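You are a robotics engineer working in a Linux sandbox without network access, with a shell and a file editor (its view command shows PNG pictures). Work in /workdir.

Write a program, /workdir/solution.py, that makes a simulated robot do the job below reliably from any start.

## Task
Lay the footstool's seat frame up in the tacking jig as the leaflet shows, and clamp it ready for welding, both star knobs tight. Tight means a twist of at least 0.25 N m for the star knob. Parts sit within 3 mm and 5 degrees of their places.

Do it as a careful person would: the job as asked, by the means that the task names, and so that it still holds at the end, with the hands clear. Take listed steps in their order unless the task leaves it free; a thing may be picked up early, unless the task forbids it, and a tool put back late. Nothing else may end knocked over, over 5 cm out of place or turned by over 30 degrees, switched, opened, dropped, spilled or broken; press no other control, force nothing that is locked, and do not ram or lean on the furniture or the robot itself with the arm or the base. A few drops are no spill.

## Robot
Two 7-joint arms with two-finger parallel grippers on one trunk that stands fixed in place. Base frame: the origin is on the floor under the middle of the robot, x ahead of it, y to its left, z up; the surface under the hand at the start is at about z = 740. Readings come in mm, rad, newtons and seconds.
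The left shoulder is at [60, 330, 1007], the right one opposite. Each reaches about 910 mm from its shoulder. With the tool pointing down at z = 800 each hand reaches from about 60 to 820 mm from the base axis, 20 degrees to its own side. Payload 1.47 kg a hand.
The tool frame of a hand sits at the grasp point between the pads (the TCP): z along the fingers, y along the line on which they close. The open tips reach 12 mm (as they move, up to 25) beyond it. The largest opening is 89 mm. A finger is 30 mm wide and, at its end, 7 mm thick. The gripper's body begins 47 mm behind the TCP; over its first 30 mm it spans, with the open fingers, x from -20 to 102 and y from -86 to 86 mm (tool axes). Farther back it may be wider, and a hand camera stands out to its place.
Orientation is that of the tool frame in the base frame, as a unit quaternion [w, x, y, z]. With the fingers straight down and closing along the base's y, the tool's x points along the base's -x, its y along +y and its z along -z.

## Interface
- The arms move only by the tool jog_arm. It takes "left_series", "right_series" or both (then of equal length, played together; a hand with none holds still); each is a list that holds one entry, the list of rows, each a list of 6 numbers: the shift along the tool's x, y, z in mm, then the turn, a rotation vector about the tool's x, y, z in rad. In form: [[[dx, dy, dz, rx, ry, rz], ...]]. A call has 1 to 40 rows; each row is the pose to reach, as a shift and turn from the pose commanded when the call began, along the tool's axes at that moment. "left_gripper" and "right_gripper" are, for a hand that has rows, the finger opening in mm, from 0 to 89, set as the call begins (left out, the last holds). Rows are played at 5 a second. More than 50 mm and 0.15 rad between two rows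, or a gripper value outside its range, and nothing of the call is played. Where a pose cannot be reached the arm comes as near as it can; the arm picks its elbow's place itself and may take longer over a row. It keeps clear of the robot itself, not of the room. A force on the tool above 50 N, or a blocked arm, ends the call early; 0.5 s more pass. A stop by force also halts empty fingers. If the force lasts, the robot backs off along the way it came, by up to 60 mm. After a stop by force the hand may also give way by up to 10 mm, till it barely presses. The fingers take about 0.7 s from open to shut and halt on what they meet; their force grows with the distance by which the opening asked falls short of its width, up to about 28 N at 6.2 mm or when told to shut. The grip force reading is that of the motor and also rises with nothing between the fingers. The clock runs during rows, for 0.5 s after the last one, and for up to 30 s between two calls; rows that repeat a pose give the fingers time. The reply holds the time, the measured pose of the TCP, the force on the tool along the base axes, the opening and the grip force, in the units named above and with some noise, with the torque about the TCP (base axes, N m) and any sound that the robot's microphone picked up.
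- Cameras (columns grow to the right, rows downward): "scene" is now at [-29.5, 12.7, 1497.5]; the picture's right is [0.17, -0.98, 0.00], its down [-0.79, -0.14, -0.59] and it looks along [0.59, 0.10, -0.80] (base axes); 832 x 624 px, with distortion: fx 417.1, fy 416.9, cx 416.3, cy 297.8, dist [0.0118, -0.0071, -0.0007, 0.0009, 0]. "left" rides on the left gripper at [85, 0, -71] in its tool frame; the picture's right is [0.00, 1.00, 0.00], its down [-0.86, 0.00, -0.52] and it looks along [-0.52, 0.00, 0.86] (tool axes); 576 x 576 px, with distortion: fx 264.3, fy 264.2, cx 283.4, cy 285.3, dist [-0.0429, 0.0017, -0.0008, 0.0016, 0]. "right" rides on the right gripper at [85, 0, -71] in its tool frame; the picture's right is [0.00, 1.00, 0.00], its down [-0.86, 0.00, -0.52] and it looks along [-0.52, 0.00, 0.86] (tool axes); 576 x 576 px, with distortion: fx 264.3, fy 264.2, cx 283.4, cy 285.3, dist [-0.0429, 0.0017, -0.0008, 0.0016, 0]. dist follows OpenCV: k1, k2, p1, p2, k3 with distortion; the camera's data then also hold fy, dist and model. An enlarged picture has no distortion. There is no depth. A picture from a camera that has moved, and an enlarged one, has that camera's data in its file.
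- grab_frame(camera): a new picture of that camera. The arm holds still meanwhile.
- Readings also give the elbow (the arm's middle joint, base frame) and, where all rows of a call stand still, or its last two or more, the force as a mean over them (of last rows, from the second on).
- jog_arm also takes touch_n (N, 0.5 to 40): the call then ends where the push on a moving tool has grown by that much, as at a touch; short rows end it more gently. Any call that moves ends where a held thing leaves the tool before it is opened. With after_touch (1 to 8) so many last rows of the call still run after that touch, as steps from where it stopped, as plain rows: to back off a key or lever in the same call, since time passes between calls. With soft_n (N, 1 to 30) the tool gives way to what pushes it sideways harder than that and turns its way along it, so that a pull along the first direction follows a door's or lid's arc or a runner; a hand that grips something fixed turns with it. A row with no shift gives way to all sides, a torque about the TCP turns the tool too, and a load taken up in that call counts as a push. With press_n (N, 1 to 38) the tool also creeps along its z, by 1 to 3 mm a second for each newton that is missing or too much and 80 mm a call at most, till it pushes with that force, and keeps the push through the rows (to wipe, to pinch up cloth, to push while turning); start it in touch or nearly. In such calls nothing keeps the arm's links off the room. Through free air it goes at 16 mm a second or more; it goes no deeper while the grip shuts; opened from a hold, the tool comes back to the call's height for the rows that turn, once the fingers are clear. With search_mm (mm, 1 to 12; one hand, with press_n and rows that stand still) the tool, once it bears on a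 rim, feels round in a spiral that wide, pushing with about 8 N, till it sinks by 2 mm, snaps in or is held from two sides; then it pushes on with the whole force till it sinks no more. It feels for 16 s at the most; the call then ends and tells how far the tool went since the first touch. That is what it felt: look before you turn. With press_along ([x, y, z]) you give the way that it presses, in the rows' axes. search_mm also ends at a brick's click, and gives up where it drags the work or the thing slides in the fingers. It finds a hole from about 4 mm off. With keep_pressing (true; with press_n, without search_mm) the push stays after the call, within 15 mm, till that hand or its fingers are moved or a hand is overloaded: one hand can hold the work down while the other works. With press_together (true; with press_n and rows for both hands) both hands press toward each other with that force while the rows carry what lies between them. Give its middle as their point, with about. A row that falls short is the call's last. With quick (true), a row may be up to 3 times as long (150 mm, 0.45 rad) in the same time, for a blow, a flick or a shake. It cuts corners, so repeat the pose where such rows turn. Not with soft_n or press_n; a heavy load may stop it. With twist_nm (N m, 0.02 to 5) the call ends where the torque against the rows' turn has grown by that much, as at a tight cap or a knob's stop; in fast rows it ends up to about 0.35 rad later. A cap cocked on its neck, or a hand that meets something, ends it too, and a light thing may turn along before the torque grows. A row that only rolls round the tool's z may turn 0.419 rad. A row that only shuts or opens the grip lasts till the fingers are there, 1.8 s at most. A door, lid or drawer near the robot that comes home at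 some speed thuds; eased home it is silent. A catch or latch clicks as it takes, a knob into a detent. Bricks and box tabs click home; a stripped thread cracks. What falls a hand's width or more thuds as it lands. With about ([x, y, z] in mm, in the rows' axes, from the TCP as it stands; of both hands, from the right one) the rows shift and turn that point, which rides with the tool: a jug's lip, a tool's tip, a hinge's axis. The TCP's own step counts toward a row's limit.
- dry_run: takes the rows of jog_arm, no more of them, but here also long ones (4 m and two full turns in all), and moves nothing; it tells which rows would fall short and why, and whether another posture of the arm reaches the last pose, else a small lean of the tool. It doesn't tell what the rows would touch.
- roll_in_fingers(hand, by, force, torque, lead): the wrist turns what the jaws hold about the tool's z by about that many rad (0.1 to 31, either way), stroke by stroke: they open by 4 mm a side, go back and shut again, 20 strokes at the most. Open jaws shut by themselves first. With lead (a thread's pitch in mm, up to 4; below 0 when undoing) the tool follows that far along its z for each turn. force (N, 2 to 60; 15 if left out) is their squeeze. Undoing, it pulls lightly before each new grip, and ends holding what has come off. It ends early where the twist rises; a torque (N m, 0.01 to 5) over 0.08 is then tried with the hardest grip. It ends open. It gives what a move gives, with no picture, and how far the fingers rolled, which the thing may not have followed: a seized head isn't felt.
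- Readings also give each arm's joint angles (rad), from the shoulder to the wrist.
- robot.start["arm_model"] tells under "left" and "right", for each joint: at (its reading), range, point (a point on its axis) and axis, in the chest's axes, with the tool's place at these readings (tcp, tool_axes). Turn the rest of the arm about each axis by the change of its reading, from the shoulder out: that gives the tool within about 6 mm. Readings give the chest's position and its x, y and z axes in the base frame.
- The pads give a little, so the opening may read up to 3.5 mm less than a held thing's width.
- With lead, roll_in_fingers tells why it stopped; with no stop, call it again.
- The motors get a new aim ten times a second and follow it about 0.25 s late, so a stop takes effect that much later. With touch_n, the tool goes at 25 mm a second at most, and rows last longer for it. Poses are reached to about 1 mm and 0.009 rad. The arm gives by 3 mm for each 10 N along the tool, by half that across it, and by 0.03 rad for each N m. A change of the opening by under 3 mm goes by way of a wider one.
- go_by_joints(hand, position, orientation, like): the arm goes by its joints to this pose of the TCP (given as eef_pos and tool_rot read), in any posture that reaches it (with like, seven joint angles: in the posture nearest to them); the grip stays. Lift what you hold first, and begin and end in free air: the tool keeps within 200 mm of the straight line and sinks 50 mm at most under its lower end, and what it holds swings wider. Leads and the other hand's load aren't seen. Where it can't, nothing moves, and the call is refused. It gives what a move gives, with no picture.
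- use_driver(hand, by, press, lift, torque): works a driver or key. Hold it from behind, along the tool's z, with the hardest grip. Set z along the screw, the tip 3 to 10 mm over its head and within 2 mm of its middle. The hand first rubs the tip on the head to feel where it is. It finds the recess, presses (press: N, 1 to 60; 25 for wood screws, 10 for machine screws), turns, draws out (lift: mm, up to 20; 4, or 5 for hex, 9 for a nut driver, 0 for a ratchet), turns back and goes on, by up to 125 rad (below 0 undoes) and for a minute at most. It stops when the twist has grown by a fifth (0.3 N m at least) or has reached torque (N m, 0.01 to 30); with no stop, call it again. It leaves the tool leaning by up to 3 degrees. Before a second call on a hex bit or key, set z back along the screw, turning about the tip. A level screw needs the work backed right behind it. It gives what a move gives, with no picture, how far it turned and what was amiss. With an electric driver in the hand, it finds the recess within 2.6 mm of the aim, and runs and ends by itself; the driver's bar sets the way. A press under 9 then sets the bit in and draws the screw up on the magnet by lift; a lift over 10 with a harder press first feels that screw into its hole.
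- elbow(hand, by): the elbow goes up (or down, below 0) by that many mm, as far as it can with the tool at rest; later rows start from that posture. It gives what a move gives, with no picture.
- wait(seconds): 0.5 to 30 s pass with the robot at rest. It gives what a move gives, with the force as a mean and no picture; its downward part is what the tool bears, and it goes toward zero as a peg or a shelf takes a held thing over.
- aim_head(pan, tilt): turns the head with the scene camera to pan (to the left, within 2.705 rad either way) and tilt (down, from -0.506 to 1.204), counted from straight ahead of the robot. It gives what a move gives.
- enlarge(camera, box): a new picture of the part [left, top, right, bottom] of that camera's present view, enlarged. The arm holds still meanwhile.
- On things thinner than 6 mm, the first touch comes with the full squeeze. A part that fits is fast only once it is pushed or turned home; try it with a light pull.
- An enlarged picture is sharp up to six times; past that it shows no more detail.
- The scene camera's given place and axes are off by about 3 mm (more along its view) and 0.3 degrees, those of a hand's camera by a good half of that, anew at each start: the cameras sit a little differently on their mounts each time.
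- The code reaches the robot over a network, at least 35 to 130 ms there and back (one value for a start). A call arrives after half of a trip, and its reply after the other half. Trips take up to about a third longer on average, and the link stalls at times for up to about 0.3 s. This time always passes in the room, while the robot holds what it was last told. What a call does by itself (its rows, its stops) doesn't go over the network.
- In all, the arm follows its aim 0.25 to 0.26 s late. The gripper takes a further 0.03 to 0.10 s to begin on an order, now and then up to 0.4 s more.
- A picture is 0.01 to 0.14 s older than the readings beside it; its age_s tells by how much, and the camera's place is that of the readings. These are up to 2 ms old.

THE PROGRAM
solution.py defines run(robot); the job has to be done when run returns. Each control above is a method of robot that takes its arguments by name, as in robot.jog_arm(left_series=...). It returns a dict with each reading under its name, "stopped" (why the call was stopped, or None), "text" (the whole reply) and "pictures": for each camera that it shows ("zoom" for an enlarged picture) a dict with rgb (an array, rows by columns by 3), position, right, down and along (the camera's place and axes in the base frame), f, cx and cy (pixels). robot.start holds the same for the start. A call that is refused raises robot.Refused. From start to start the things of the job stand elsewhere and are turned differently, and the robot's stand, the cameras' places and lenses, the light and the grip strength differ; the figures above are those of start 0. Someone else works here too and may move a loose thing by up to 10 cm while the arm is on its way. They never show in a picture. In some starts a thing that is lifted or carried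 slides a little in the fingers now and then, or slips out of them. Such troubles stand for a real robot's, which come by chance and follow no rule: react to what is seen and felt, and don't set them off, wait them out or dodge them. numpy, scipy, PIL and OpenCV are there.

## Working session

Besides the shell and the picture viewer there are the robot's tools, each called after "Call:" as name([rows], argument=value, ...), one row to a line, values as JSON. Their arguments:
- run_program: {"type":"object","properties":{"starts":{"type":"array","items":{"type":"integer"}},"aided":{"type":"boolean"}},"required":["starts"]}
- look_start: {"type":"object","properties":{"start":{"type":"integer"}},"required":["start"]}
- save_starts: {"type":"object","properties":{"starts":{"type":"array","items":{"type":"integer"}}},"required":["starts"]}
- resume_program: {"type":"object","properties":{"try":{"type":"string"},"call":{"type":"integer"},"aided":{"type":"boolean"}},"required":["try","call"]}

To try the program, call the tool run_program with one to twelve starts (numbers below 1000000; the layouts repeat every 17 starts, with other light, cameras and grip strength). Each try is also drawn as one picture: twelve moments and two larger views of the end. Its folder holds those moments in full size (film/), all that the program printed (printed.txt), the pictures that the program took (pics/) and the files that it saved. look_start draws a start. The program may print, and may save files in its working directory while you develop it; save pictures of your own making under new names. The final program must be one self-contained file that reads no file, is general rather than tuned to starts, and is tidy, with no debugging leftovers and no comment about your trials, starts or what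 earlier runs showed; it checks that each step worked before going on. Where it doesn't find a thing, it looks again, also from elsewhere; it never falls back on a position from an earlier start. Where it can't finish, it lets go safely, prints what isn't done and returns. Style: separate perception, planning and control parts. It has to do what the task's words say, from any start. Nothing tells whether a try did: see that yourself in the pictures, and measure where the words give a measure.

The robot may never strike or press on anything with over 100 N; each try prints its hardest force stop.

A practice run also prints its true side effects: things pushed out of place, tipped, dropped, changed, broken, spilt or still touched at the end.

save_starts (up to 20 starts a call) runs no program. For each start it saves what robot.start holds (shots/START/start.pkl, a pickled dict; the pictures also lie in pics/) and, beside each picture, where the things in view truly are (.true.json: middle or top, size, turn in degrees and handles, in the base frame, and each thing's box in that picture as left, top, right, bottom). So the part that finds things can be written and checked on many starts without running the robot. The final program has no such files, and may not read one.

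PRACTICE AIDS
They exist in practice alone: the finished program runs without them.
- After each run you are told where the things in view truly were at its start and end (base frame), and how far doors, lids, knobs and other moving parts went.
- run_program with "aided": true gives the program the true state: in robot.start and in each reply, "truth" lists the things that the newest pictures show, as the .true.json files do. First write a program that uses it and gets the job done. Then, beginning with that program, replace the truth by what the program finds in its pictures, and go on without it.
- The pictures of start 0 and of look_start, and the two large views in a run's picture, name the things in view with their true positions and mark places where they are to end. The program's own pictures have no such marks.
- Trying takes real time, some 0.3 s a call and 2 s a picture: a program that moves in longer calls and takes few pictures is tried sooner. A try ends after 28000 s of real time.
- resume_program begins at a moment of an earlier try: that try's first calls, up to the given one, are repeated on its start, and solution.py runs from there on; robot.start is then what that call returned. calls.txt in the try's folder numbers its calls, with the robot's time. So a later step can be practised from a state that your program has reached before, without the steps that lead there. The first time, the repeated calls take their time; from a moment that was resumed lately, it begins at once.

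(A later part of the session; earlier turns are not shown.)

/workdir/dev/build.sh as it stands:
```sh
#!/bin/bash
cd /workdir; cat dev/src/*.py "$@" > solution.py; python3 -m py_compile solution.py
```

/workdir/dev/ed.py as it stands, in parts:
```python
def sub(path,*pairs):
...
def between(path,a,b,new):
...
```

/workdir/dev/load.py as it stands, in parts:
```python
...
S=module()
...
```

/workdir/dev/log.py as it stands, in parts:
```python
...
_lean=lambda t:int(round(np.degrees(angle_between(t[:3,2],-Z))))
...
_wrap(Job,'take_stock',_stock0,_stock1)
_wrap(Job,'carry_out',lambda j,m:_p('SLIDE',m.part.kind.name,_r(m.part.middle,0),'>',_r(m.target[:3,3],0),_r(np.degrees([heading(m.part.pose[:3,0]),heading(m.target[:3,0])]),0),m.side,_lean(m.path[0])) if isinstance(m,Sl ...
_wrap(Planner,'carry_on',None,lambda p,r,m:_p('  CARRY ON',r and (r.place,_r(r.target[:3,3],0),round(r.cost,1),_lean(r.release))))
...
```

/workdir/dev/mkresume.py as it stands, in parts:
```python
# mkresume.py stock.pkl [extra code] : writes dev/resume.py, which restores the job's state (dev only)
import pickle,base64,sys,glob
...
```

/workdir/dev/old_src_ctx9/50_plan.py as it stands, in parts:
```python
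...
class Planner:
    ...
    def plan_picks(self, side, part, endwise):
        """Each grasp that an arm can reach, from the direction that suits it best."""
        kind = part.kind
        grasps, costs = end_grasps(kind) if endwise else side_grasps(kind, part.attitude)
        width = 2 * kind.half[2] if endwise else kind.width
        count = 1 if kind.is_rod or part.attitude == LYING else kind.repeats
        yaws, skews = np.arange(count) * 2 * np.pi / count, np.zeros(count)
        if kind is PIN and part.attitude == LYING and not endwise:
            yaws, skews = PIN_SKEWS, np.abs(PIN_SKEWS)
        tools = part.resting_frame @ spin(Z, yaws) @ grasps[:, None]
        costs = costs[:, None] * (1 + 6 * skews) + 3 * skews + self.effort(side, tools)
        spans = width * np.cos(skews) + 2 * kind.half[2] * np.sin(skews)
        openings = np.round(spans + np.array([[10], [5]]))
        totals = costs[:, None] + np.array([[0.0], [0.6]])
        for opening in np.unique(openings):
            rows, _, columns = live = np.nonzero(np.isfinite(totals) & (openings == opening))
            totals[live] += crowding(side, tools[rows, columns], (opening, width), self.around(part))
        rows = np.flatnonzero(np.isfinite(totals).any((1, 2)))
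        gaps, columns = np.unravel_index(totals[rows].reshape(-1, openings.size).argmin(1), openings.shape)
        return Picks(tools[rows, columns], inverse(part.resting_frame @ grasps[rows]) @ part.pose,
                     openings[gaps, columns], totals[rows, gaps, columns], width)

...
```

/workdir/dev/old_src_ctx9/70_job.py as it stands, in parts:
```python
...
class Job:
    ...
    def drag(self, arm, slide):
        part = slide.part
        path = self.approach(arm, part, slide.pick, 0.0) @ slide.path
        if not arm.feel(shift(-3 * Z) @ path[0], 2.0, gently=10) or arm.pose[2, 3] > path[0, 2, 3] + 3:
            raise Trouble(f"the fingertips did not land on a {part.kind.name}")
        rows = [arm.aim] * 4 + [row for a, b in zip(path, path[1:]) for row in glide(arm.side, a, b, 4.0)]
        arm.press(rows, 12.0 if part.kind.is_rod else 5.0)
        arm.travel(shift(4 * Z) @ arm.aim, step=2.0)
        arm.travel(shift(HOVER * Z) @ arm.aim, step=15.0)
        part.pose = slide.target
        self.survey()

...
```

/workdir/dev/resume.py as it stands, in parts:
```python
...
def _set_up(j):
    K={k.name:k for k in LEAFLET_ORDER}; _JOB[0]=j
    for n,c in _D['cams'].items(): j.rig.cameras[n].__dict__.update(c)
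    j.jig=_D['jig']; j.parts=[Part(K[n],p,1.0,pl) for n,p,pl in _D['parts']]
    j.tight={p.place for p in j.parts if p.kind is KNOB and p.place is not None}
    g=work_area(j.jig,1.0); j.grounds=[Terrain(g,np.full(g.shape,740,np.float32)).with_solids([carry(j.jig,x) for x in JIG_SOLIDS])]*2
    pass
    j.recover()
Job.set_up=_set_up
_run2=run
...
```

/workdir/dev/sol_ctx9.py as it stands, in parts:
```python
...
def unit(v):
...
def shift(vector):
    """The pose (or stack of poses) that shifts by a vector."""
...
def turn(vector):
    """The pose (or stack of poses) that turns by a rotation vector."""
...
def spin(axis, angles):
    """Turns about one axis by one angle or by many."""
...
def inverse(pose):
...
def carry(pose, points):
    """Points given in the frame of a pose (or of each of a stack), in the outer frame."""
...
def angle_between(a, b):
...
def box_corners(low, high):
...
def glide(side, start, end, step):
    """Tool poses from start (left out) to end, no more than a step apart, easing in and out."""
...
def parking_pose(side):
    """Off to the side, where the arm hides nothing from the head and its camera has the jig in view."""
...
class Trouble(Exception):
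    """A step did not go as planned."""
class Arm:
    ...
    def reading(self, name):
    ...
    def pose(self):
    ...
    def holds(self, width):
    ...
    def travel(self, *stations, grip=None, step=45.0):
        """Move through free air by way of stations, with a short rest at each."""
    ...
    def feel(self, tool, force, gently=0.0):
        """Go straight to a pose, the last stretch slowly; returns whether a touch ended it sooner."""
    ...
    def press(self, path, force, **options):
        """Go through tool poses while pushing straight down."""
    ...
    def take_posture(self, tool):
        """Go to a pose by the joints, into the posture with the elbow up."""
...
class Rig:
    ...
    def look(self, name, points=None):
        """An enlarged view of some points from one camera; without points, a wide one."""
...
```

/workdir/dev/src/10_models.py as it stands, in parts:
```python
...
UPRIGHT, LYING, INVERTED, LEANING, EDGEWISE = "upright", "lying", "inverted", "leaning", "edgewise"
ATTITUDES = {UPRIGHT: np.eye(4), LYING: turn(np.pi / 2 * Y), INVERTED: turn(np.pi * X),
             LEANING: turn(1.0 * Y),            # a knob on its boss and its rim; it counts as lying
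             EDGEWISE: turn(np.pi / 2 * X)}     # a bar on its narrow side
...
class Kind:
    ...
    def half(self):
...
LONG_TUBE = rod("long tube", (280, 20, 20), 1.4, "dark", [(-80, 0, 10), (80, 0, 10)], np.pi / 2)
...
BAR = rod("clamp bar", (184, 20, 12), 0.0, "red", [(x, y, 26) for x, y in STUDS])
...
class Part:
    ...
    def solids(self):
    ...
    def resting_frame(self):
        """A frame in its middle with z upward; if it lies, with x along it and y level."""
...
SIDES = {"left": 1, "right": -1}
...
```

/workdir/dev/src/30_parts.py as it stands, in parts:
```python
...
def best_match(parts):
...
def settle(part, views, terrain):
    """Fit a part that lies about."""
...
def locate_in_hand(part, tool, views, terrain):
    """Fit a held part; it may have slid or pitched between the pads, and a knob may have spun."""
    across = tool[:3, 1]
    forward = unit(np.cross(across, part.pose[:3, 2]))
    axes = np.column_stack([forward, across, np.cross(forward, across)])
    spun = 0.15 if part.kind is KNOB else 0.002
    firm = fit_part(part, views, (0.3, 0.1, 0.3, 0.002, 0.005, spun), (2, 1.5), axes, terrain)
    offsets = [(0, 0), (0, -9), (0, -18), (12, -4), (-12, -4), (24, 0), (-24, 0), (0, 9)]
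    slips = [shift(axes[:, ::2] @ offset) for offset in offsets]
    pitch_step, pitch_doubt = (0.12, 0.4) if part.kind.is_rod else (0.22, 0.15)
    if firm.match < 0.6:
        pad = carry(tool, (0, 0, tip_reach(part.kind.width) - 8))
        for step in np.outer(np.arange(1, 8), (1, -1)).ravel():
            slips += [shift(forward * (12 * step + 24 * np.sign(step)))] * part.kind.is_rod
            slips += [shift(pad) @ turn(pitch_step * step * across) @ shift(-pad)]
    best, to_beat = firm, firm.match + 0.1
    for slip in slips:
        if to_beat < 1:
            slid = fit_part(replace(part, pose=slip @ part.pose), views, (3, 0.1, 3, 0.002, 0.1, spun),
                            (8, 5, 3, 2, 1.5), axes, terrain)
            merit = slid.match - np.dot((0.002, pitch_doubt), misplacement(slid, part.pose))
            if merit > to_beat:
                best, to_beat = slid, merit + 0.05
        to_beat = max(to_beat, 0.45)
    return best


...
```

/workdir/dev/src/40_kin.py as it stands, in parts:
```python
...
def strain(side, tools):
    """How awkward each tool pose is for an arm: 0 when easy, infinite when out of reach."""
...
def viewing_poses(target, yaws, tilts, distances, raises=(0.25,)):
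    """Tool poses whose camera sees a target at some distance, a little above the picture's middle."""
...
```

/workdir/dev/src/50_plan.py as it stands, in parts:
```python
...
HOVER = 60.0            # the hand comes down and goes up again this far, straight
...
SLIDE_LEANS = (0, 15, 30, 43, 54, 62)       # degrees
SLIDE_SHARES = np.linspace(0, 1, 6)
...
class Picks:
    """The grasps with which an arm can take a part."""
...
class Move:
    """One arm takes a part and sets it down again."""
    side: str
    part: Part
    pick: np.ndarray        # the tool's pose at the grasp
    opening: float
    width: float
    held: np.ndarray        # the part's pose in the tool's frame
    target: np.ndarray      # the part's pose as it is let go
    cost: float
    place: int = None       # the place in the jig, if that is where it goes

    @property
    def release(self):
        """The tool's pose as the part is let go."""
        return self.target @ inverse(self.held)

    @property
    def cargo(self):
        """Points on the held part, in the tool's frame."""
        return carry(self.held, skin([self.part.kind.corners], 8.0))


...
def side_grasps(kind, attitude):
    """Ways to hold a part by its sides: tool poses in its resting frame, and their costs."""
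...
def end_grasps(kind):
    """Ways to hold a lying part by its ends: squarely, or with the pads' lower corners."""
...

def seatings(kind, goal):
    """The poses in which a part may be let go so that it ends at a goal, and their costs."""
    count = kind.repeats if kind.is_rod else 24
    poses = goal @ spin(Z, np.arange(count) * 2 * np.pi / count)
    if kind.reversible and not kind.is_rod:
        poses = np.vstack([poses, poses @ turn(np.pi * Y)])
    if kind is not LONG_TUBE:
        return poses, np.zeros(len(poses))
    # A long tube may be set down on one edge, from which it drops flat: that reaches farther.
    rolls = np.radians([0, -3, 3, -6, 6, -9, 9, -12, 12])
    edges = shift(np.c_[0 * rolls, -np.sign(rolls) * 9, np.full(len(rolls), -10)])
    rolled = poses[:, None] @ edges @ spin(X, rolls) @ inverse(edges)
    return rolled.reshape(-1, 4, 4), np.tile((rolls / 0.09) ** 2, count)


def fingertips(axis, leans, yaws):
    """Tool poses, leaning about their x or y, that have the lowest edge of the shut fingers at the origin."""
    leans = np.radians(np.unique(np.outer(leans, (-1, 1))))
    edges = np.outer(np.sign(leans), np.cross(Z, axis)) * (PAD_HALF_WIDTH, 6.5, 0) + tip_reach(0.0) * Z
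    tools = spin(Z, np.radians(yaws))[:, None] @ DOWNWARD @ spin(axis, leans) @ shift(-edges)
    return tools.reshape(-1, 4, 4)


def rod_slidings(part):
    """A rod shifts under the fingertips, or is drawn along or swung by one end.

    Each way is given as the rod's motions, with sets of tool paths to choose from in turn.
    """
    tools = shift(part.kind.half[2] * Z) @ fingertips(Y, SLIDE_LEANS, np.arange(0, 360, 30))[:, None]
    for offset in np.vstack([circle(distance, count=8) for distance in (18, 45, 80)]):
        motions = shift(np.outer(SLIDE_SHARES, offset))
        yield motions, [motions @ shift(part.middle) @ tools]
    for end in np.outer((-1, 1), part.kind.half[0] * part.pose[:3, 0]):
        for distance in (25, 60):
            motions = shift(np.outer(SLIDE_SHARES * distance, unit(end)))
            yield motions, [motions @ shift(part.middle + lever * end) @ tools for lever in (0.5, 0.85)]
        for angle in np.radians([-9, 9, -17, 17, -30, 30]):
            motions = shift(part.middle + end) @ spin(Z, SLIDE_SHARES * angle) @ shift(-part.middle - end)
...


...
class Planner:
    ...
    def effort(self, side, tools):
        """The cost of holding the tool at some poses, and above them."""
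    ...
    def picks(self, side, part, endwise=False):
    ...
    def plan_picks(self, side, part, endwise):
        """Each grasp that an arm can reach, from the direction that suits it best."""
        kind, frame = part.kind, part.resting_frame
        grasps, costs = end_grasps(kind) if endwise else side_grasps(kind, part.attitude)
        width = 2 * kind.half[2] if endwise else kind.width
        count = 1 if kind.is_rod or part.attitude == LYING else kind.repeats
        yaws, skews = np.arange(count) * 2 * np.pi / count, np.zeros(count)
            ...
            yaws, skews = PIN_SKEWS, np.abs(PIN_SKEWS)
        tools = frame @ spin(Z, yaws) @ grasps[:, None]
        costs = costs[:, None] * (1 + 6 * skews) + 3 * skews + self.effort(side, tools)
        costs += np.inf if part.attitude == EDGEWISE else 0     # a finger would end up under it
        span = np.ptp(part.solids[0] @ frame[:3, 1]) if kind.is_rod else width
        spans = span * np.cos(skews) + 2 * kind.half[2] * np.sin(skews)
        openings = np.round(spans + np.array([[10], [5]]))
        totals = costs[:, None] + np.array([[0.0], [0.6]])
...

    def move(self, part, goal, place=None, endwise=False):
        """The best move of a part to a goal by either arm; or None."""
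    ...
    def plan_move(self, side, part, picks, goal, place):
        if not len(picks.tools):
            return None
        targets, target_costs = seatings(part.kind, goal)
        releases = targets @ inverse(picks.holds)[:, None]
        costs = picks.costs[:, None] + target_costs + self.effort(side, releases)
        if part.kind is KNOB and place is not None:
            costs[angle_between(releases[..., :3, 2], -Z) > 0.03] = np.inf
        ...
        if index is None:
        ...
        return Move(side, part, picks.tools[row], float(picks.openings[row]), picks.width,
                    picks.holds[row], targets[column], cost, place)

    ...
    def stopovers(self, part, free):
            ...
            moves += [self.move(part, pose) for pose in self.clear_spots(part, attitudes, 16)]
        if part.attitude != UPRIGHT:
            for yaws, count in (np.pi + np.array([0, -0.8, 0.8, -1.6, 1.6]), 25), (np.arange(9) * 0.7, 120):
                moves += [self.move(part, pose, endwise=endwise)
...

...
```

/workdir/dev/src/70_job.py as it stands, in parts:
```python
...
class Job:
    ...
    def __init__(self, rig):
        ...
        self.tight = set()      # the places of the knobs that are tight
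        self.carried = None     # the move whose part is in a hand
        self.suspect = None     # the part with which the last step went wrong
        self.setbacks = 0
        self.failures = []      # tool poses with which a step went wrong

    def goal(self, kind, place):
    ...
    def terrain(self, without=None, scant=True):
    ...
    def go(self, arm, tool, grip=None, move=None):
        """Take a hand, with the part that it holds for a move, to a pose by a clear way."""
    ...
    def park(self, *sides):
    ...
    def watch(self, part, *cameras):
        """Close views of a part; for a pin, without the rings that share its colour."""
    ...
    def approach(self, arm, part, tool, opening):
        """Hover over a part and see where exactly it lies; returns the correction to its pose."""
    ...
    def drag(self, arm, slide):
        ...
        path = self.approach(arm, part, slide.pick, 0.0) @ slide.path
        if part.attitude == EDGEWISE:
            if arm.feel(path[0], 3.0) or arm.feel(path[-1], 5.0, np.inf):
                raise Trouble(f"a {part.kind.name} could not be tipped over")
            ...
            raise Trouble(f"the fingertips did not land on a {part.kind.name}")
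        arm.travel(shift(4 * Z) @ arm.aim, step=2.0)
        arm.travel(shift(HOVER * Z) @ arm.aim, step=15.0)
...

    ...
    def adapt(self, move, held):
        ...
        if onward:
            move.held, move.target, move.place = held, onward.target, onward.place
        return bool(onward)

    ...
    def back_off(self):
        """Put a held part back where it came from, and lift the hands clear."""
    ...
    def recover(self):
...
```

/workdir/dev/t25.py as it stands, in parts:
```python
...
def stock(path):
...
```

```bash
cd /workdir && rm -rf runs/024*/pics && python3 - <<'E'
s=open('dev/resume.py').read()
s=s.replace("    j.recover()\n","    experiment(j); raise SystemExit\n") if False else s.replace("    j.recover()\n","    experiment(j); j.missing=lambda:[]; j.survey=lambda:None\n")
s+='''
def experiment(j):
    j.back_off(); j.park(*SIDES)
    bar=Part(BAR,shift((697.9,262.1,760))@turn(np.radians(45)*Z)@ATTITUDES[EDGEWISE]); j.parts=[p for p in j.parts if p.place is not None]+[bar]
    arm=j.rig.arms['left']; other=j.rig.arms['right']
    tool=viewing_poses(bar.middle,[np.radians(45)],[0.9,0.7],[230],(0.0,))
    c=strain('right',tool); print(c)
    if np.isfinite(c.min()): j.go(other,tool[c.argmin()])
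    ims=[]
    for h0,slope,length in VARIANTS:
        frame=bar.resting_frame@turn(np.pi*Z)
        stroke=shift(np.outer(SLIDE_SHARES,(0,length,length*slope))+(0,-11,h0-10))
        tools=frame@stroke@(shift(-6.5*Y)@fingertips(Y,(0,),(0,180)))[:,None]
        path=tools[j and int(np.argmin(strain('left',tools[:,0])))]
        path=j.approach(arm,bar,path[0],0.0)@path
        arm.feel(path[0],3.0)
        for p in path:
            arm.feel(p,5.0,np.inf)
            row=[]
            for n in ('right','left'):
                v=j.rig.look(n,bar.middle+box_corners((-30,-30,-15),(30,30,35))); row.append(cv2.resize(v.rgb,(230,230)))
            ims.append(np.vstack(row)); print(h0,slope,carry(inverse(frame),arm.pose[:3,3]).round(1),arm.reading('contact_force'))
        arm.travel(shift(HOVER*Z)@arm.aim,step=15.0)
        views=j.watch(bar,'left','right','scene'); T=j.terrain(bar)
        seen=best_match(settle(replace(bar,pose=shift(d*frame[:3,1])@bar.pose),views,T) for d in (0,8,16))
        print('after',seen.match,carry(inverse(frame),seen.middle).round(1))
        cv2.imwrite('exp.png',np.vstack([np.hstack(ims[i:i+6]) for i in range(0,len(ims),6)])[...,::-1])
        if seen.match<.8: break
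        bar.pose=seen.pose
VARIANTS=[(13.5,.45,20),(11,.3,27),(15,0,27)]
'''
open('dev/resume_exp.py','w').write(s)
E
grep -n "def viewing_poses" -A16 dev/src/40_kin.py; bash dev/build.sh dev/log.py dev/resume_exp.py
```

```text
85:def viewing_poses(target, yaws, tilts, distances, raises=(0.25,)):
86-    """Tool poses whose camera sees a target at some distance, a little above the picture's middle."""
87-    yaw, tilt, distance, up = np.array(list(itertools.product(yaws, tilts, distances, raises))).T
88-    sight = np.c_[np.zeros_like(up), -np.sin(up), np.cos(up)] * distance[:, None]
89-    tools = spin(Z, yaw) @ DOWNWARD @ spin(Y, tilt)
90-    tools[:, :3, 3] = target - (tools @ HAND_CAMERA @ shift(sight))[:, :3, 3]
91-    return tools
92-
93-
94-def overview_pose(side, target, yaw, tilt, distance):
95-    """A reachable pose, high over the bench, that comes near the wished view of a target; or None."""
96-    yaws, tilts = yaw + np.linspace(-0.6, 0.6, 7), tilt + np.linspace(-0.45, 0.6, 8)
97-    tools = viewing_poses(target, yaws, tilts, [distance], (0.1, 0.2, 0.3))
98-    wish = np.array([abs(a - yaw) + abs(b - tilt) + abs(c - 0.2) for a, b, c in
99-                     itertools.product(yaws, tilts, (0.1, 0.2, 0.3))])
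100-    cost = wish + 0.5 * strain(side, tools) + np.where(tools[:, 2, 3] < BENCH_Z + 170, np.inf, 0)
101-    return tools[cost.argmin()] if np.isfinite(cost.min()) else None
```

Call:
resume_program(try="023_start113", call=388)

```text
start 113: the program ran to its end; ended at 1054 s after 117 calls; force stops 0; side effects: none; picture: runs/025_start113/film.png
truly, at the start (base frame, mm): blue stop pin middle [433.0, 426.0, 762.0], turned -57.0 degrees; blue stop pin middle [501.0, 99.0, 772.0], turned -112.0 degrees; blue stop pin middle [412.0, 221.0, 762.0], turned 41.0 degrees; blue stop pin middle [420.0, 175.0, 762.0], turned -179.0 degrees; long tube middle [605.0, 195.0, 760.0], turned 0.0 degrees; short tube middle [521.0, 248.0, 760.0], turned 0.0 degrees; red clamp bar middle [718.0, 363.0, 756.0], turned 68.0 degrees; long tube middle [605.0, -215.0, 760.0], turned 0.0 degrees; short tube middle [689.0, 248.0, 760.0], turned 0.0 degrees; red clamp bar middle [792.0, -315.0, 754.0], turned 169.0 degrees; thin tube middle [668.0, -404.0, 757.0], turned 91.0 degrees; thin tube middle [689.0, -268.0, 757.0], turned 0.0 degrees; thin tube middle [442.0, 41.0, 757.0], turned 68.0 degrees; round leg socket middle [802.0, -415.0, 761.0], turned 112.0 degrees; round leg socket middle [711.0, -404.0, 771.0], turned -33.0 degrees; round leg socket middle [515.0, -309.0, 771.0], turned 18.0 degrees
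truly, at the end (base frame, mm): blue stop pin middle [738.0, 100.0, 780.0], turned 63.0 degrees; blue stop pin middle [542.0, 100.0, 780.0], turned 41.0 degrees; blue stop pin middle [542.0, -119.0, 780.0], turned -179.0 degrees; long tube middle [721.0, -9.0, 776.0], turned 90.0 degrees; short tube middle [639.0, -139.0, 776.0], turned -180.0 degrees; red clamp bar middle [698.0, 262.0, 760.0], turned 45.0 degrees; long tube middle [559.0, -10.0, 776.0], turned 90.0 degrees; short tube middle [641.0, 120.0, 776.0], turned 0.0 degrees; red clamp bar middle [793.0, -315.0, 754.0], turned 169.0 degrees; thin tube middle [639.0, -11.0, 776.0], turned 0.0 degrees; thin tube middle [640.0, -54.0, 773.0], turned 0.0 degrees; thin tube middle [640.0, 35.0, 773.0], turned 180.0 degrees; round leg socket middle [584.0, 97.0, 787.0], turned 141.0 degrees; round leg socket middle [583.0, -117.0, 787.0], turned -48.0 degrees; round leg socket middle [697.0, -116.0, 787.0], turned -42.0 degrees; round leg socket middle [697.0, 96.0, 787.0], turned -139.0 degrees
[       inf 0.82360354]
Looking again, as the left arm was stopped: out of reach.
[       inf 0.82360354]
Looking again, as the left arm was stopped: out of reach.
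[       inf 0.82360354]
Looking again, as the left arm was stopped: out of reach.
[       inf 0.82360354]
Looking again, as the left arm was stopped: out of reach.
[       inf 0.82360354]
Looking again, as the left arm was stopped: out of reach.
[       inf 0.82360354]
Looking again, as the left arm was stopped: out of reach.
[       inf 0.82360354]
Looking again, as the left arm was stopped: out of reach.
[       inf 0.82360354]
Looking again, as the left arm was stopped: out of reach.
[       inf 0.82360354]
Looking again, as the left arm was stopped: out of reach.
[       inf 0.82360354]
Stopped, as the left arm was stopped: out of reach.
Not done: clamp bars, star knobs.
```

```bash
cd /workdir && head -5 runs/025_start113/log.txt | cut -c1-200; python3 - <<'E'
s=open('dev/resume_exp.py').read()
s=s.replace("    j.back_off(); j.park(*SIDES)\n","    j.back_off(); j.park(*SIDES)\n    for side,a in j.rig.arms.items(): a.take_posture(parking_pose(side))\n")
s=s.replace("        path=tools[j and int(np.argmin(strain('left',tools[:,0])))]\n","        c=strain('left',tools[:,0]); print(c); path=tools[int(np.argmin(c))]\n")
s=s.replace("def experiment(j):","MAX_SETBACKS=0\ndef experiment(j):")
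open('dev/resume_exp.py','w').write(s)
E
bash dev/build.sh dev/log.py dev/resume_exp.py; cd dev; python3 - <<'E'
from dbg import *
bar=S.Part(S.BAR,S.shift((697.9,262.1,760))@S.turn(np.radians(45)*S.Z)@S.ATTITUDES[S.EDGEWISE])
frame=bar.resting_frame@S.turn(np.pi*S.Z)
t=S.shift(-6.5*S.Y)@S.fingertips(S.Y,(0,),(0,180)); print(t.round(1)); print(S.strain('left',frame@t))
E
```

```text
[5 763]   loose m0.98 d [-0.6, 0.1, -0.0] deg [-0.0, -0.0, 0.4]
[9 767]   stop: left hand out of reach, approached as far as the arm can [686.0, 275.8, 844.8] F [2.3, 13.2, 5.5] w 0.0
[9 767] TROUBLE the left arm was stopped: out of reach [0.0, 29.4]
[17 794]   loose m0.88 d [-0.8, 0.0, -0.0] deg [-0.0, -0.0, 0.4]
[19 796]   stop: stopped in row 3 (left hand): touch (hand on the other arm); cmd now lies on the row's line, as far along as the tool got [685.5, 274.6, 844.6] F [0.4, -0.8, -0.6] w 0.0
[[[ 1.   0.   0.   0. ]
  [ 0.  -1.   0.  -6.5]
  [ 0.   0.  -1.  24.4]
  [ 0.   0.   0.   1. ]]

 [[-1.   0.   0.   0. ]
  [ 0.   1.   0.  -6.5]
  [ 0.   0.  -1.  24.4]
  [ 0.   0.   0.   1. ]]]
[0.10285441 0.        ]
```

```bash
cd /workdir && python3 - <<'E'
s=open('dev/resume_exp.py').read()
s=s.replace("    if np.isfinite(c.min()): j.go(other,tool[c.argmin()])\n","")
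s=s.replace("for n in ('right','left'):","for n in ('scene','left'):")
open('dev/resume_exp.py','w').write(s)
E
bash dev/build.sh dev/log.py dev/resume_exp.py
```

```text
(no output)
```

Call:
resume_program(try="023_start113", call=388)

```text
start 113: the program ran to its end; ended at 809 s after 84 calls; force stops 0; side effects: none; picture: runs/026_start113/film.png
truly, at the start (base frame, mm): blue stop pin middle [433.0, 426.0, 762.0], turned -57.0 degrees; blue stop pin middle [501.0, 99.0, 772.0], turned -112.0 degrees; blue stop pin middle [412.0, 221.0, 762.0], turned 41.0 degrees; blue stop pin middle [420.0, 175.0, 762.0], turned -179.0 degrees; long tube middle [605.0, 195.0, 760.0], turned 0.0 degrees; short tube middle [521.0, 248.0, 760.0], turned 0.0 degrees; red clamp bar middle [718.0, 363.0, 756.0], turned 68.0 degrees; long tube middle [605.0, -215.0, 760.0], turned 0.0 degrees; short tube middle [689.0, 248.0, 760.0], turned 0.0 degrees; red clamp bar middle [792.0, -315.0, 754.0], turned 169.0 degrees; thin tube middle [668.0, -404.0, 757.0], turned 91.0 degrees; thin tube middle [689.0, -268.0, 757.0], turned 0.0 degrees; thin tube middle [442.0, 41.0, 757.0], turned 68.0 degrees; round leg socket middle [802.0, -415.0, 761.0], turned 112.0 degrees; round leg socket middle [711.0, -404.0, 771.0], turned -33.0 degrees; round leg socket middle [515.0, -309.0, 771.0], turned 18.0 degrees
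truly, at the end (base frame, mm): blue stop pin middle [738.0, 100.0, 780.0], turned 63.0 degrees; blue stop pin middle [738.0, -120.0, 780.0], turned -53.0 degrees; blue stop pin middle [542.0, 100.0, 780.0], turned 41.0 degrees; blue stop pin middle [542.0, -119.0, 780.0], turned -179.0 degrees; long tube middle [721.0, -9.0, 776.0], turned 90.0 degrees; short tube middle [639.0, -139.0, 776.0], turned -180.0 degrees; red clamp bar middle [723.0, 237.0, 760.0], turned 45.0 degrees; long tube middle [559.0, -10.0, 776.0], turned 90.0 degrees; short tube middle [641.0, 120.0, 776.0], turned 0.0 degrees; red clamp bar middle [793.0, -315.0, 754.0], turned 169.0 degrees; thin tube middle [639.0, -11.0, 776.0], turned 0.0 degrees; thin tube middle [640.0, -54.0, 773.0], turned 0.0 degrees; thin tube middle [640.0, 35.0, 773.0], turned 180.0 degrees; round leg socket middle [584.0, 97.0, 787.0], turned 141.0 degrees; round leg socket middle [583.0, -117.0, 787.0], turned -48.0 degrees; round leg socket middle [697.0, -116.0, 787.0], turned -42.0 degrees
[       inf 0.82360354]
[0.11194058 0.        ]
13.5 0.45 [  1.1 -18.   28.6] [0.2, -0.7, -0.9]
13.5 0.45 [  0.6 -14.1  29.8] [-0.7, -0.1, 0.8]
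13.5 0.45 [  1.3 -10.7  31.9] [-0.7, 1.3, 0.3]
13.5 0.45 [ 1.3 -6.6 34.2] [0.0, 0.4, 0.1]
13.5 0.45 [ 1.6 -1.8 36.2] [-1.0, -0.2, -0.5]
13.5 0.45 [ 1.3  1.1 37.9] [0.2, 0.8, -0.4]
after 0.9856123 [ 0.4  4.  -0. ]
[0.10246 0.     ]
11 0.3 [ -0.3 -16.6  26.5] [0.4, -1.5, 1.8]
11 0.3 [  0.1 -12.2  26.5] [0.1, 1.3, 0.5]
11 0.3 [ 0.3 -7.3 28.8] [-1.8, 0.6, 1.2]
11 0.3 [ 0.1 -0.9 30. ] [-0.4, 0.7, 0.3]
11 0.3 [-0.3  4.3 31.8] [-0.9, 1.3, 0.6]
11 0.3 [-0.1  9.4 33.7] [-0.4, 0.3, 0.5]
after 0.99826735 [-0.3 10.3 -0. ]
[0.09833815 0.        ]
15 0 [ -0.  -18.4  29.6] [-0.1, -0.2, 0.6]
15 0 [  0.1 -12.   28.6] [-0.1, -0.7, -0.9]
15 0 [-0.1 -7.2 28.8] [-0.7, 0.9, -0.3]
15 0 [ 0.5 -0.3 28.5] [-1.2, 0.7, 0.3]
15 0 [ 0.5  3.4 30. ] [-0.3, 1.7, 0.3]
15 0 [-0.5  8.9 29.5] [0.1, 0.2, 0.5]
after 0.99690664 [-0.2 21.3  0. ]
The frame is laid up and clamped.
```

View /workdir/runs/026_start113/exp.png

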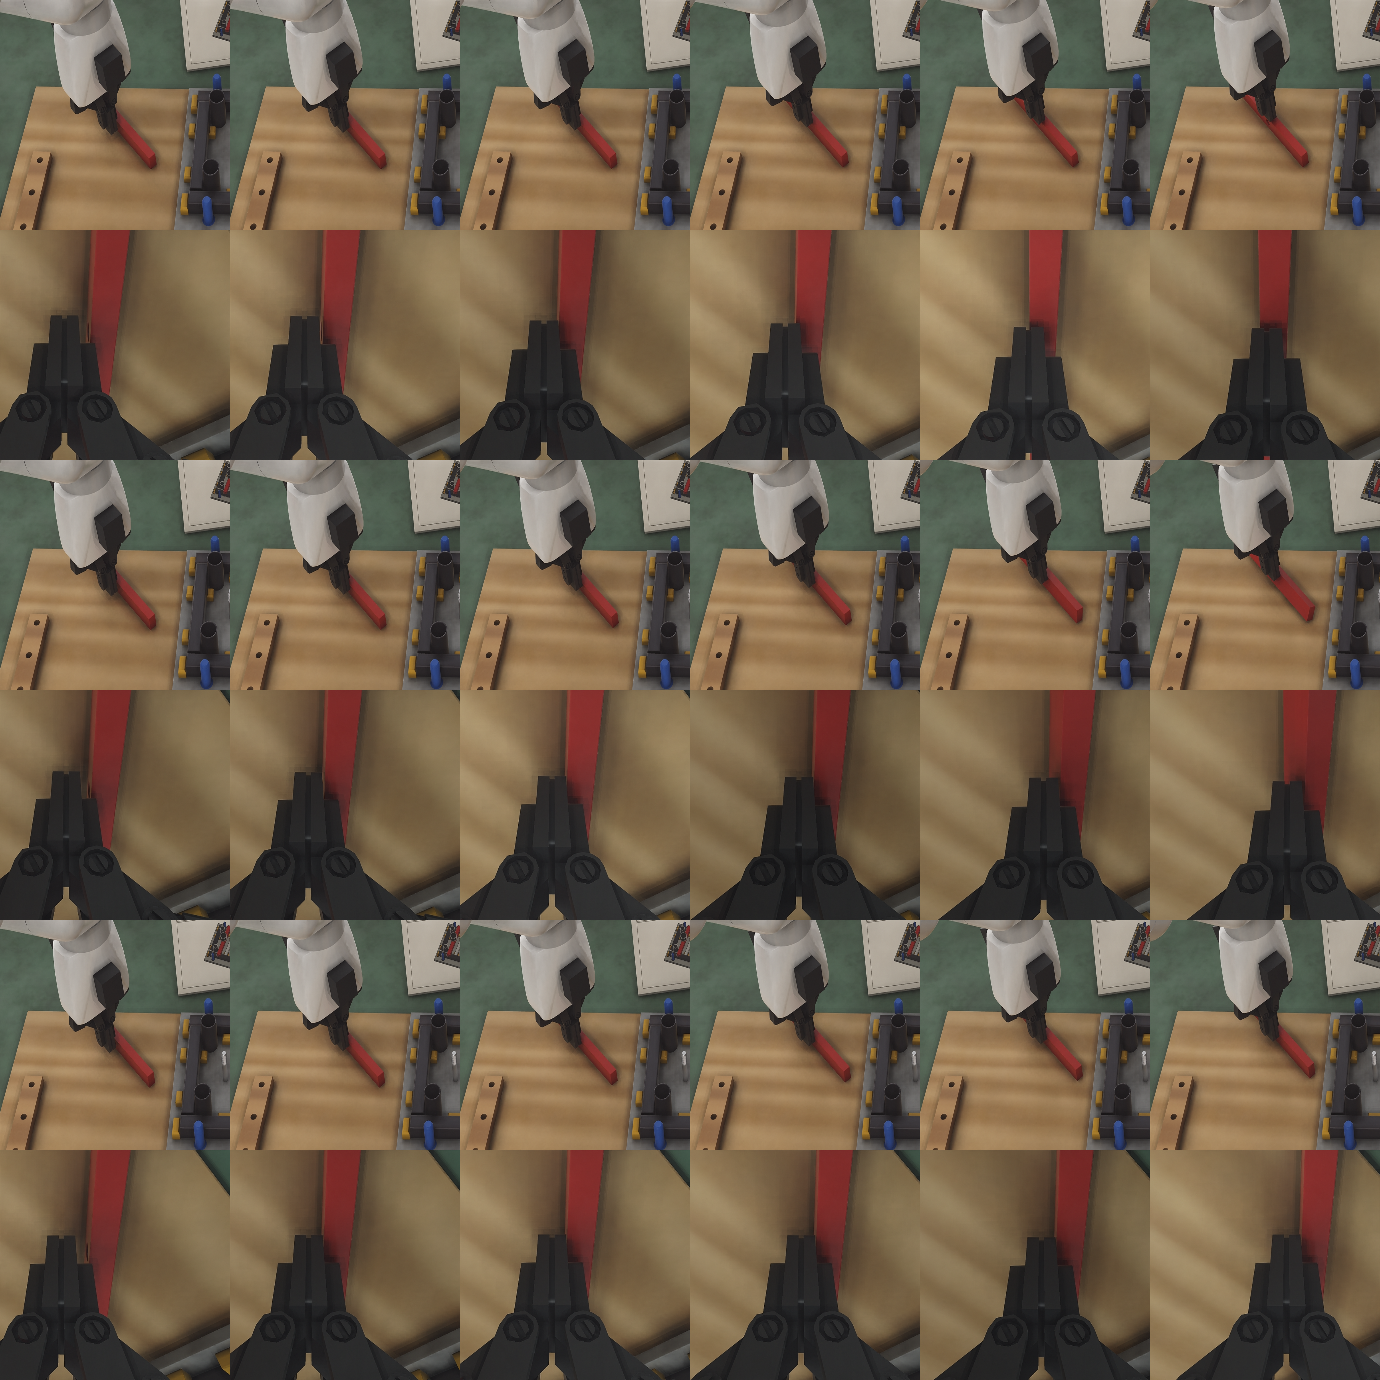

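```bash
cd /workdir && tail -5 solution.py && cat dev/resume_exp.py | tail -32 | cut -c1-200
```

```text
        print('after',seen.match,carry(inverse(frame),seen.middle).round(1))
        cv2.imwrite('exp.png',np.vstack([np.hstack(ims[i:i+6]) for i in range(0,len(ims),6)])[...,::-1])
        if seen.match<.8: break
        bar.pose=seen.pose
VARIANTS=[(13.5,.45,20),(11,.3,27),(15,0,27)]
def run(robot): _run2(_Robot(robot))

MAX_SETBACKS=0
def experiment(j):
    j.back_off(); j.park(*SIDES)
    for side,a in j.rig.arms.items(): a.take_posture(parking_pose(side))
    bar=Part(BAR,shift((697.9,262.1,760))@turn(np.radians(45)*Z)@ATTITUDES[EDGEWISE]); j.parts=[p for p in j.parts if p.place is not None]+[bar]
    arm=j.rig.arms['left']; other=j.rig.arms['right']
    tool=viewing_poses(bar.middle,[np.radians(45)],[0.9,0.7],[230],(0.0,))
    c=strain('right',tool); print(c)
    ims=[]
    for h0,slope,length in VARIANTS:
        frame=bar.resting_frame@turn(np.pi*Z)
        stroke=shift(np.outer(SLIDE_SHARES,(0,length,length*slope))+(0,-11,h0-10))
        tools=frame@stroke@(shift(-6.5*Y)@fingertips(Y,(0,),(0,180)))[:,None]
        c=strain('left',tools[:,0]); print(c); path=tools[int(np.argmin(c))]
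        path=j.approach(arm,bar,path[0],0.0)@path
        arm.feel(path[0],3.0)
        for p in path:
            arm.feel(p,5.0,np.inf)
            row=[]
            for n in ('scene','left'):
                v=j.rig.look(n,bar.middle+box_corners((-30,-30,-15),(30,30,35))); row.append(cv2.resize(v.rgb,(230,230)))
            ims.append(np.vstack(row)); print(h0,slope,carry(inverse(frame),arm.pose[:3,3]).round(1),arm.reading('contact_force'))
        arm.travel(shift(HOVER*Z)@arm.aim,step=15.0)
        views=j.watch(bar,'left','right','scene'); T=j.terrain(bar)
        seen=best_match(settle(replace(bar,pose=shift(d*frame[:3,1])@bar.pose),views,T) for d in (0,8,16))
        print('after',seen.match,carry(inverse(frame),seen.middle).round(1))
        cv2.imwrite('exp.png',np.vstack([np.hstack(ims[i:i+6]) for i in range(0,len(ims),6)])[...,::-1])
        if seen.match<.8: break
        bar.pose=seen.pose
VARIANTS=[(13.5,.45,20),(11,.3,27),(15,0,27)]
```

```bash
cd /workdir/dev && rm -rf ../runs/02[456]*/pics && cp old_src_ctx9/50_plan.py src/50_plan.py && python3 - <<'E'
from ed import *
between('src/70_job.py','''        if part.attitude == EDGEWISE:
            if arm.feel(path[0]''','''        arm.travel(shift(4 * Z) @ arm.aim, step=2.0)''',
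'''        if not arm.feel(shift(-3 * Z) @ path[0], 2.0, gently=10) or arm.pose[2, 3] > path[0, 2, 3] + 3:
            raise Trouble(f"the fingertips did not land on a {part.kind.name}")
        rows = [arm.aim] * 4 + [row for a, b in zip(path, path[1:]) for row in glide(arm.side, a, b, 4.0)]
        arm.press(rows, 12.0 if part.kind.is_rod else 5.0)
''')
sub('src/70_job.py',
'''            move.held, move.target, move.place = held, onward.target, onward.place
''','''            move.held, move.poised, move.target, move.place = held, onward.poised, onward.target, onward.place
''',
'''        self.carried = None
        arm.travel(shift(HOVER * Z) @ arm.aim, step=15.0)
''','''        self.carried = None
        if move.topples:        # going straight up, the lower finger would stand it up again
            arm.travel(arm.aim @ shift(-20 * Z), step=3.0)
        arm.travel(shift(HOVER * Z) @ arm.aim, step=15.0)
''')
sub('src/30_parts.py',
'''    forward = unit(np.cross(across, part.pose[:3, 2]))
''','''    upward = part.pose[:3, 1 + np.argmin(np.abs(across @ part.pose[:3, 1:3]) + (0.5, 0))]
    forward = unit(np.cross(across, upward))
''')
sub('src/50_plan.py',
'''    target: np.ndarray      # the part's pose as it is let go
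    cost: float
    place''','''    poised: np.ndarray      # the part's pose as it is let go
    target: np.ndarray      # the pose in which it comes to rest
    cost: float
    place''',
'''        return self.target @ inverse(self.held)

''','''        return self.poised @ inverse(self.held)

    @property
    def topples(self):
        return angle_between(self.poised[:3, 2], self.target[:3, 2]) > 0.5

''',
'''    tools = shift(part.kind.half[2] * Z) @ fingertips(Y, SLIDE_LEANS, np.arange(0, 360, 30))[:, None]
''','''    top = part.kind.half[1 if part.attitude == EDGEWISE else 2] * Z
    tools = shift(top) @ fingertips(Y, SLIDE_LEANS, np.arange(0, 360, 30))[:, None]
''',
'''        kind = part.kind
        grasps, costs = end_grasps(kind) if endwise else side_grasps(kind, part.attitude)
        width = 2 * kind.half[2] if endwise else kind.width
''','''        kind, frame = part.kind, part.resting_frame
        grasps, costs = end_grasps(kind) if endwise else side_grasps(kind, part.attitude)
        width = 2 * kind.half[2] if endwise or part.attitude == EDGEWISE else kind.width
''',
'''        tools = part.resting_frame @ spin(Z, yaws) @ grasps[:, None]
''','''        tools = frame @ spin(Z, yaws) @ grasps[:, None]
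''',
'''        spans = width * np.cos(skews) + 2 * kind.half[2] * np.sin(skews)
''','''        span = np.ptp(part.solids[0] @ frame[:3, 1]) if kind.is_rod else width
        spans = span * np.cos(skews) + 2 * kind.half[2] * np.sin(skews)
''',
'''        return Picks(tools[rows, columns], inverse(part.resting_frame @ grasps[rows]) @ part.pose,
''','''        # The jaws square up a rod that lies rolled.
        gripped = frame @ ATTITUDES[part.attitude] if kind.is_rod else part.pose
        return Picks(tools[rows, columns], inverse(frame @ grasps[rows]) @ gripped,
''',
'''        if not len(picks.tools):
            return None
        targets, target_costs = seatings(part.kind, goal)
        releases = targets @ inverse(picks.holds)[:, None]
        costs = picks.costs[:, None] + target_costs + self.effort(side, releases)
''','''        if not len(picks.tools) or part.attitude == EDGEWISE and place is not None:
            return None
        poises, targets, poise_costs = seatings(part, goal)
        releases = poises @ inverse(picks.holds)[:, None]
        costs = picks.costs[:, None] + poise_costs + self.effort(side, releases)
''',
'''                    picks.holds[row], targets[column], cost, place)''',
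'''                    picks.holds[row], poises[column], targets[column], cost, place)''',
'''        if part.attitude != UPRIGHT:
            for yaws''','''        if part.attitude in (LYING, INVERTED):
            for yaws''')
between('src/50_plan.py','def seatings','def fingertips','''def seatings(part, goal):
    """The poses in which a part may be let go for a goal, those in which it then rests, and their costs."""
    kind, edgewise = part.kind, part.attitude == EDGEWISE
    count = kind.repeats if kind.is_rod else 24
    poses = goal @ spin(Z, np.arange(count) * 2 * np.pi / count)
    if edgewise or kind.reversible and not kind.is_rod:
        poses = np.vstack([poses, poses @ turn(np.pi * Y)])
    if not (edgewise or kind is LONG_TUBE):
        return poses, poses, np.zeros(len(poses))
    # A rod may be set down on one edge, from which it drops flat: a bar so leaves its narrow side,
    # and a long tube is reached with less strain.
    rolls = np.radians([-45, 45] if edgewise else [0, -3, 3, -6, 6, -9, 9, -12, 12])
    edges = shift(np.outer(-np.sign(rolls), kind.half * Y) - kind.half * Z)
    rolled = goal @ edges @ spin(X, rolls) @ inverse(goal @ edges) @ poses[:, None]
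    costs = 0 * rolls if edgewise else (rolls / 0.09) ** 2
    return rolled.reshape(-1, 4, 4), poses.repeat(len(rolls), 0), np.tile(costs, len(poses))


''')
sub('log.py','_lean(m.target@inverse(m.held))','_lean(m.release)')
E
grep -n "\.target" src/*.py mc.py t18.py | cut -c1-170; cd .. && bash dev/build.sh && python3 dev/lint.py; cd dev;  python3 t43.py 023_start113 417
```

```text
src/50_plan.py:53:        return angle_between(self.poised[:3, 2], self.target[:3, 2]) > 0.5
src/50_plan.py:498:                cost = move.cost + self.onward_cost(self.suppose(part, move.target), place)
src/50_plan.py:509:                    moved = self.suppose(part, slide.target)
src/50_plan.py:534:                moved = Part(other.kind, step.target)
src/50_plan.py:559:        onward = self.move(part, move.target) if move.place is None else self.move_in(part, move.place)
src/70_job.py:230:        part.pose = slide.target
src/70_job.py:266:            move.held, move.poised, move.target, move.place = held, onward.poised, onward.target, onward.place
src/70_job.py:339:        part.pose = move.target if move.place is None else self.goal(part.kind, move.place)
mc.py:47:        m.part.pose=m.target
t18.py:25:                mo=m.target@S.inverse(m.part.pose); out.append(f'{nm} slide {((mo@m.part.pose)[:2,3]-m.part.middle[:2]).round()} {np.degrees(S.rotation_vector(m
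t18.py:26:            rel=m.target@S.inverse(m.held)
t18.py:27:            if m.cost>4 or m.place is None: out.append(f"{nm}{'L' if m.part.attitude!='upright' else ''}>{m.place}{'L' if abs(m.target[2,2])<.5 else ''} {m.side
t18.py:36:            m.part.pose=m.target if m.place is None else jig@kind.places[m.place]; m.part.place=m.place
2366 lines; triple blank: 0
Move thin tube upright [639. -11. 776.] > [640. -10. 774.] 1 right 0.2 0 30.0 0 0s
Move clamp bar upright [ 793. -315.  754.] > [640. -88. 792.] 0 right 1.7 5 30.0 10 0s
Move clamp bar edgewise [698. 262. 760.] > [650. 190. 756.] None left 2.2 0 22.0 45 1s
Move clamp bar upright [650. 190. 756.] > [640.  68. 792.] 1 left 0.7 0 30.0 0 0s
Move star knob upright [ 603. -451.  755.] > [640. -88. 813.] 0 right 0.6 0 48.0 0 1s
Move star knob lying [562. 445. 759.] > [550. 210. 768.] None left 5.1 3 48.0 7 5s
Move star knob lying [550. 210. 768.] > [470. -10. 765.] None right 2.1 45 48.0 45 7s
Move star knob upright [470. -10. 765.] > [640.  68. 813.] 1 left 0.3 0 48.0 0 0s
```

```bash
cd /workdir/dev && python3 - <<'E'
from ed import *
sub('src/30_parts.py',
'''    upward = part.pose[:3, 1 + np.argmin(np.abs(across @ part.pose[:3, 1:3]) + (0.5, 0))]
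    forward = unit(np.cross(across, upward))
''','''    forward = unit(np.cross(across, part.pose[:3, 1 if abs(across @ part.pose[:3, 2]) > 0.7 else 2]))
''')
sub('src/50_plan.py',
'''    edges = shift(np.outer(-np.sign(rolls), kind.half * Y) - kind.half * Z)
    rolled = goal @ edges @ spin(X, rolls) @ inverse(goal @ edges) @ poses[:, None]
''','''    edges = Part(kind, goal).resting_frame @ shift(kind.half * (np.outer(-np.sign(rolls), Y) - Z))
    rolled = edges @ spin(X, rolls) @ inverse(edges) @ poses[:, None]
''')
sub('t18.py','rel=m.target@S.inverse(m.held)','rel=m.release')
E
cd .. && python3 dev/mkresume.py runs/023_start113/v417_stock.pkl "j.missing=lambda m=j.missing:[k for k in m() if k is not KNOB]" && echo "MAX_SETBACKS=2; MAX_STEPS=8" >> dev/resume.py && bash dev/build.sh dev/log.py dev/resume.py && echo ok
```

```text
ok
```

Call:
resume_program(try="023_start113", call=388)

```text
start 113: the program ran to its end; ended at 1084 s after 170 calls; force stops 0; side effects: none; picture: runs/027_start113/film.png
truly, at the start (base frame, mm): blue stop pin middle [433.0, 426.0, 762.0], turned -57.0 degrees; blue stop pin middle [501.0, 99.0, 772.0], turned -112.0 degrees; blue stop pin middle [412.0, 221.0, 762.0], turned 41.0 degrees; blue stop pin middle [420.0, 175.0, 762.0], turned -179.0 degrees; long tube middle [605.0, 195.0, 760.0], turned 0.0 degrees; short tube middle [521.0, 248.0, 760.0], turned 0.0 degrees; red clamp bar middle [718.0, 363.0, 756.0], turned 68.0 degrees; long tube middle [605.0, -215.0, 760.0], turned 0.0 degrees; short tube middle [689.0, 248.0, 760.0], turned 0.0 degrees; red clamp bar middle [792.0, -315.0, 754.0], turned 169.0 degrees; thin tube middle [668.0, -404.0, 757.0], turned 91.0 degrees; thin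 tube middle [689.0, -268.0, 757.0], turned 0.0 degrees; thin tube middle [442.0, 41.0, 757.0], turned 68.0 degrees; round leg socket middle [802.0, -415.0, 761.0], turned 112.0 degrees; round leg socket middle [711.0, -404.0, 771.0], turned -33.0 degrees; round leg socket middle [515.0, -309.0, 771.0], turned 18.0 degrees
truly, at the end (base frame, mm): blue stop pin middle [738.0, 100.0, 780.0], turned 63.0 degrees; blue stop pin middle [738.0, -120.0, 780.0], turned -53.0 degrees; blue stop pin middle [542.0, 100.0, 780.0], turned 41.0 degrees; blue stop pin middle [542.0, -119.0, 780.0], turned -179.0 degrees; long tube middle [721.0, -9.0, 776.0], turned 90.0 degrees; short tube middle [639.0, -139.0, 776.0], turned -180.0 degrees; red clamp bar middle [640.0, 68.0, 792.0], turned 0.0 degrees; long tube middle [559.0, -10.0, 776.0], turned 90.0 degrees; short tube middle [641.0, 120.0, 776.0], turned 0.0 degrees; red clamp bar middle [641.0, -87.0, 792.0], turned 180.0 degrees; thin tube middle [639.0, -10.0, 773.0], turned 0.0 degrees; thin tube middle [640.0, -54.0, 773.0], turned 0.0 degrees; thin tube middle [640.0, 35.0, 773.0], turned 180.0 degrees; round leg socket middle [584.0, 97.0, 787.0], turned 141.0 degrees; round leg socket middle [583.0, -117.0, 787.0], turned -48.0 degrees; round leg socket middle [697.0, -116.0, 787.0], turned -42.0 degrees
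Looking again, as the left arm was stopped: stopped in row 6 (left hand): the held thing left the tool; the commanded pose is now the measured one.
The frame is laid up and clamped.
```

```bash
cd /workdir && cut -c1-170 runs/027_start113/log.txt | tail -n +16
```

```text
[67 882] MOVE clamp bar edgewise [698.0, 262.0, 760.0] > None left c2.2 lean 0/45 open 22.0
[70 894]   loose m1.00 d [-0.5, 0.0, -0.0] deg [0.0, -0.0, -0.1]
[74 900]   grip 12.0 27.9 F [0.5, -0.2, 0.7]
[79 906]   hand m1.00 d [-0.1, -0.2, 0.2] deg [-0.1, -0.2, -0.0]
[81 911]   feel True err [-0.2, -0.1, 3.8] 3N
[86 916]   loose m0.46 d [-0.1, -0.2, -0.0] deg [-0.0, 0.0, 0.2]
[86 916] MOVE clamp bar upright [650.0, 190.0, 756.0] > 1 left c0.7 lean 0/0 open 30.0
[88 920]   loose m1.00 d [0.1, -0.2, -0.0] deg [0.0, -0.0, -0.0]
[90 924]   grip 20.0 28.1 F [0.4, 0.1, 1.2]
[91 927]   stop: stopped in row 6 (left hand): the held thing left the tool; cmd is now the measured one [648.7, 190.7, 837.3] F [1.3, 0.2, -0.7] w 0.1
[91 927] TROUBLE the left arm was stopped: stopped in row 6 (left hand): the held thing left the tool; the commanded  [0.1, 24.9]
[121 988] STOCK 19 placed 16 jig [640.08, -9.73, 766.18] real 396
[121 988] MOVE clamp bar upright [650.0, 189.0, 756.0] > 1 left c1.1 lean 0/0 open 30.0
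[123 1003]   loose m1.00 d [-0.2, 0.5, -0.0] deg [-0.0, -0.0, 0.1]
[127 1009]   grip 20.0 27.9 F [-0.2, 0.1, -0.6]
[132 1014]   hand m1.00 d [0.3, -0.2, 0.0] deg [-0.1, 0.1, 0.1]
[136 1024]   feel False err [0.2, -0.2, 1.0] 4N
[140 1026]   seat m0.98 d [0.2, -0.3, -0.0] deg [-0.5, 0.0, 0.1]
[167 1084] STOCK 19 placed 17 jig [640.08, -9.73, 766.18] real 555
[167 1084] END real 555 cpu 29 rss 276
```

```bash
cd /workdir && rm -rf runs/027*/pics && python3 dev/mkresume.py runs/023_start112/v592_stock.pkl "j.suspect=[p for p in j.parts if p.place is None][0]" && echo "MAX_SETBACKS=2; MAX_STEPS=8" >> dev/resume.py && bash dev/build.sh dev/log.py dev/resume.py
```

```text
(no output)
```

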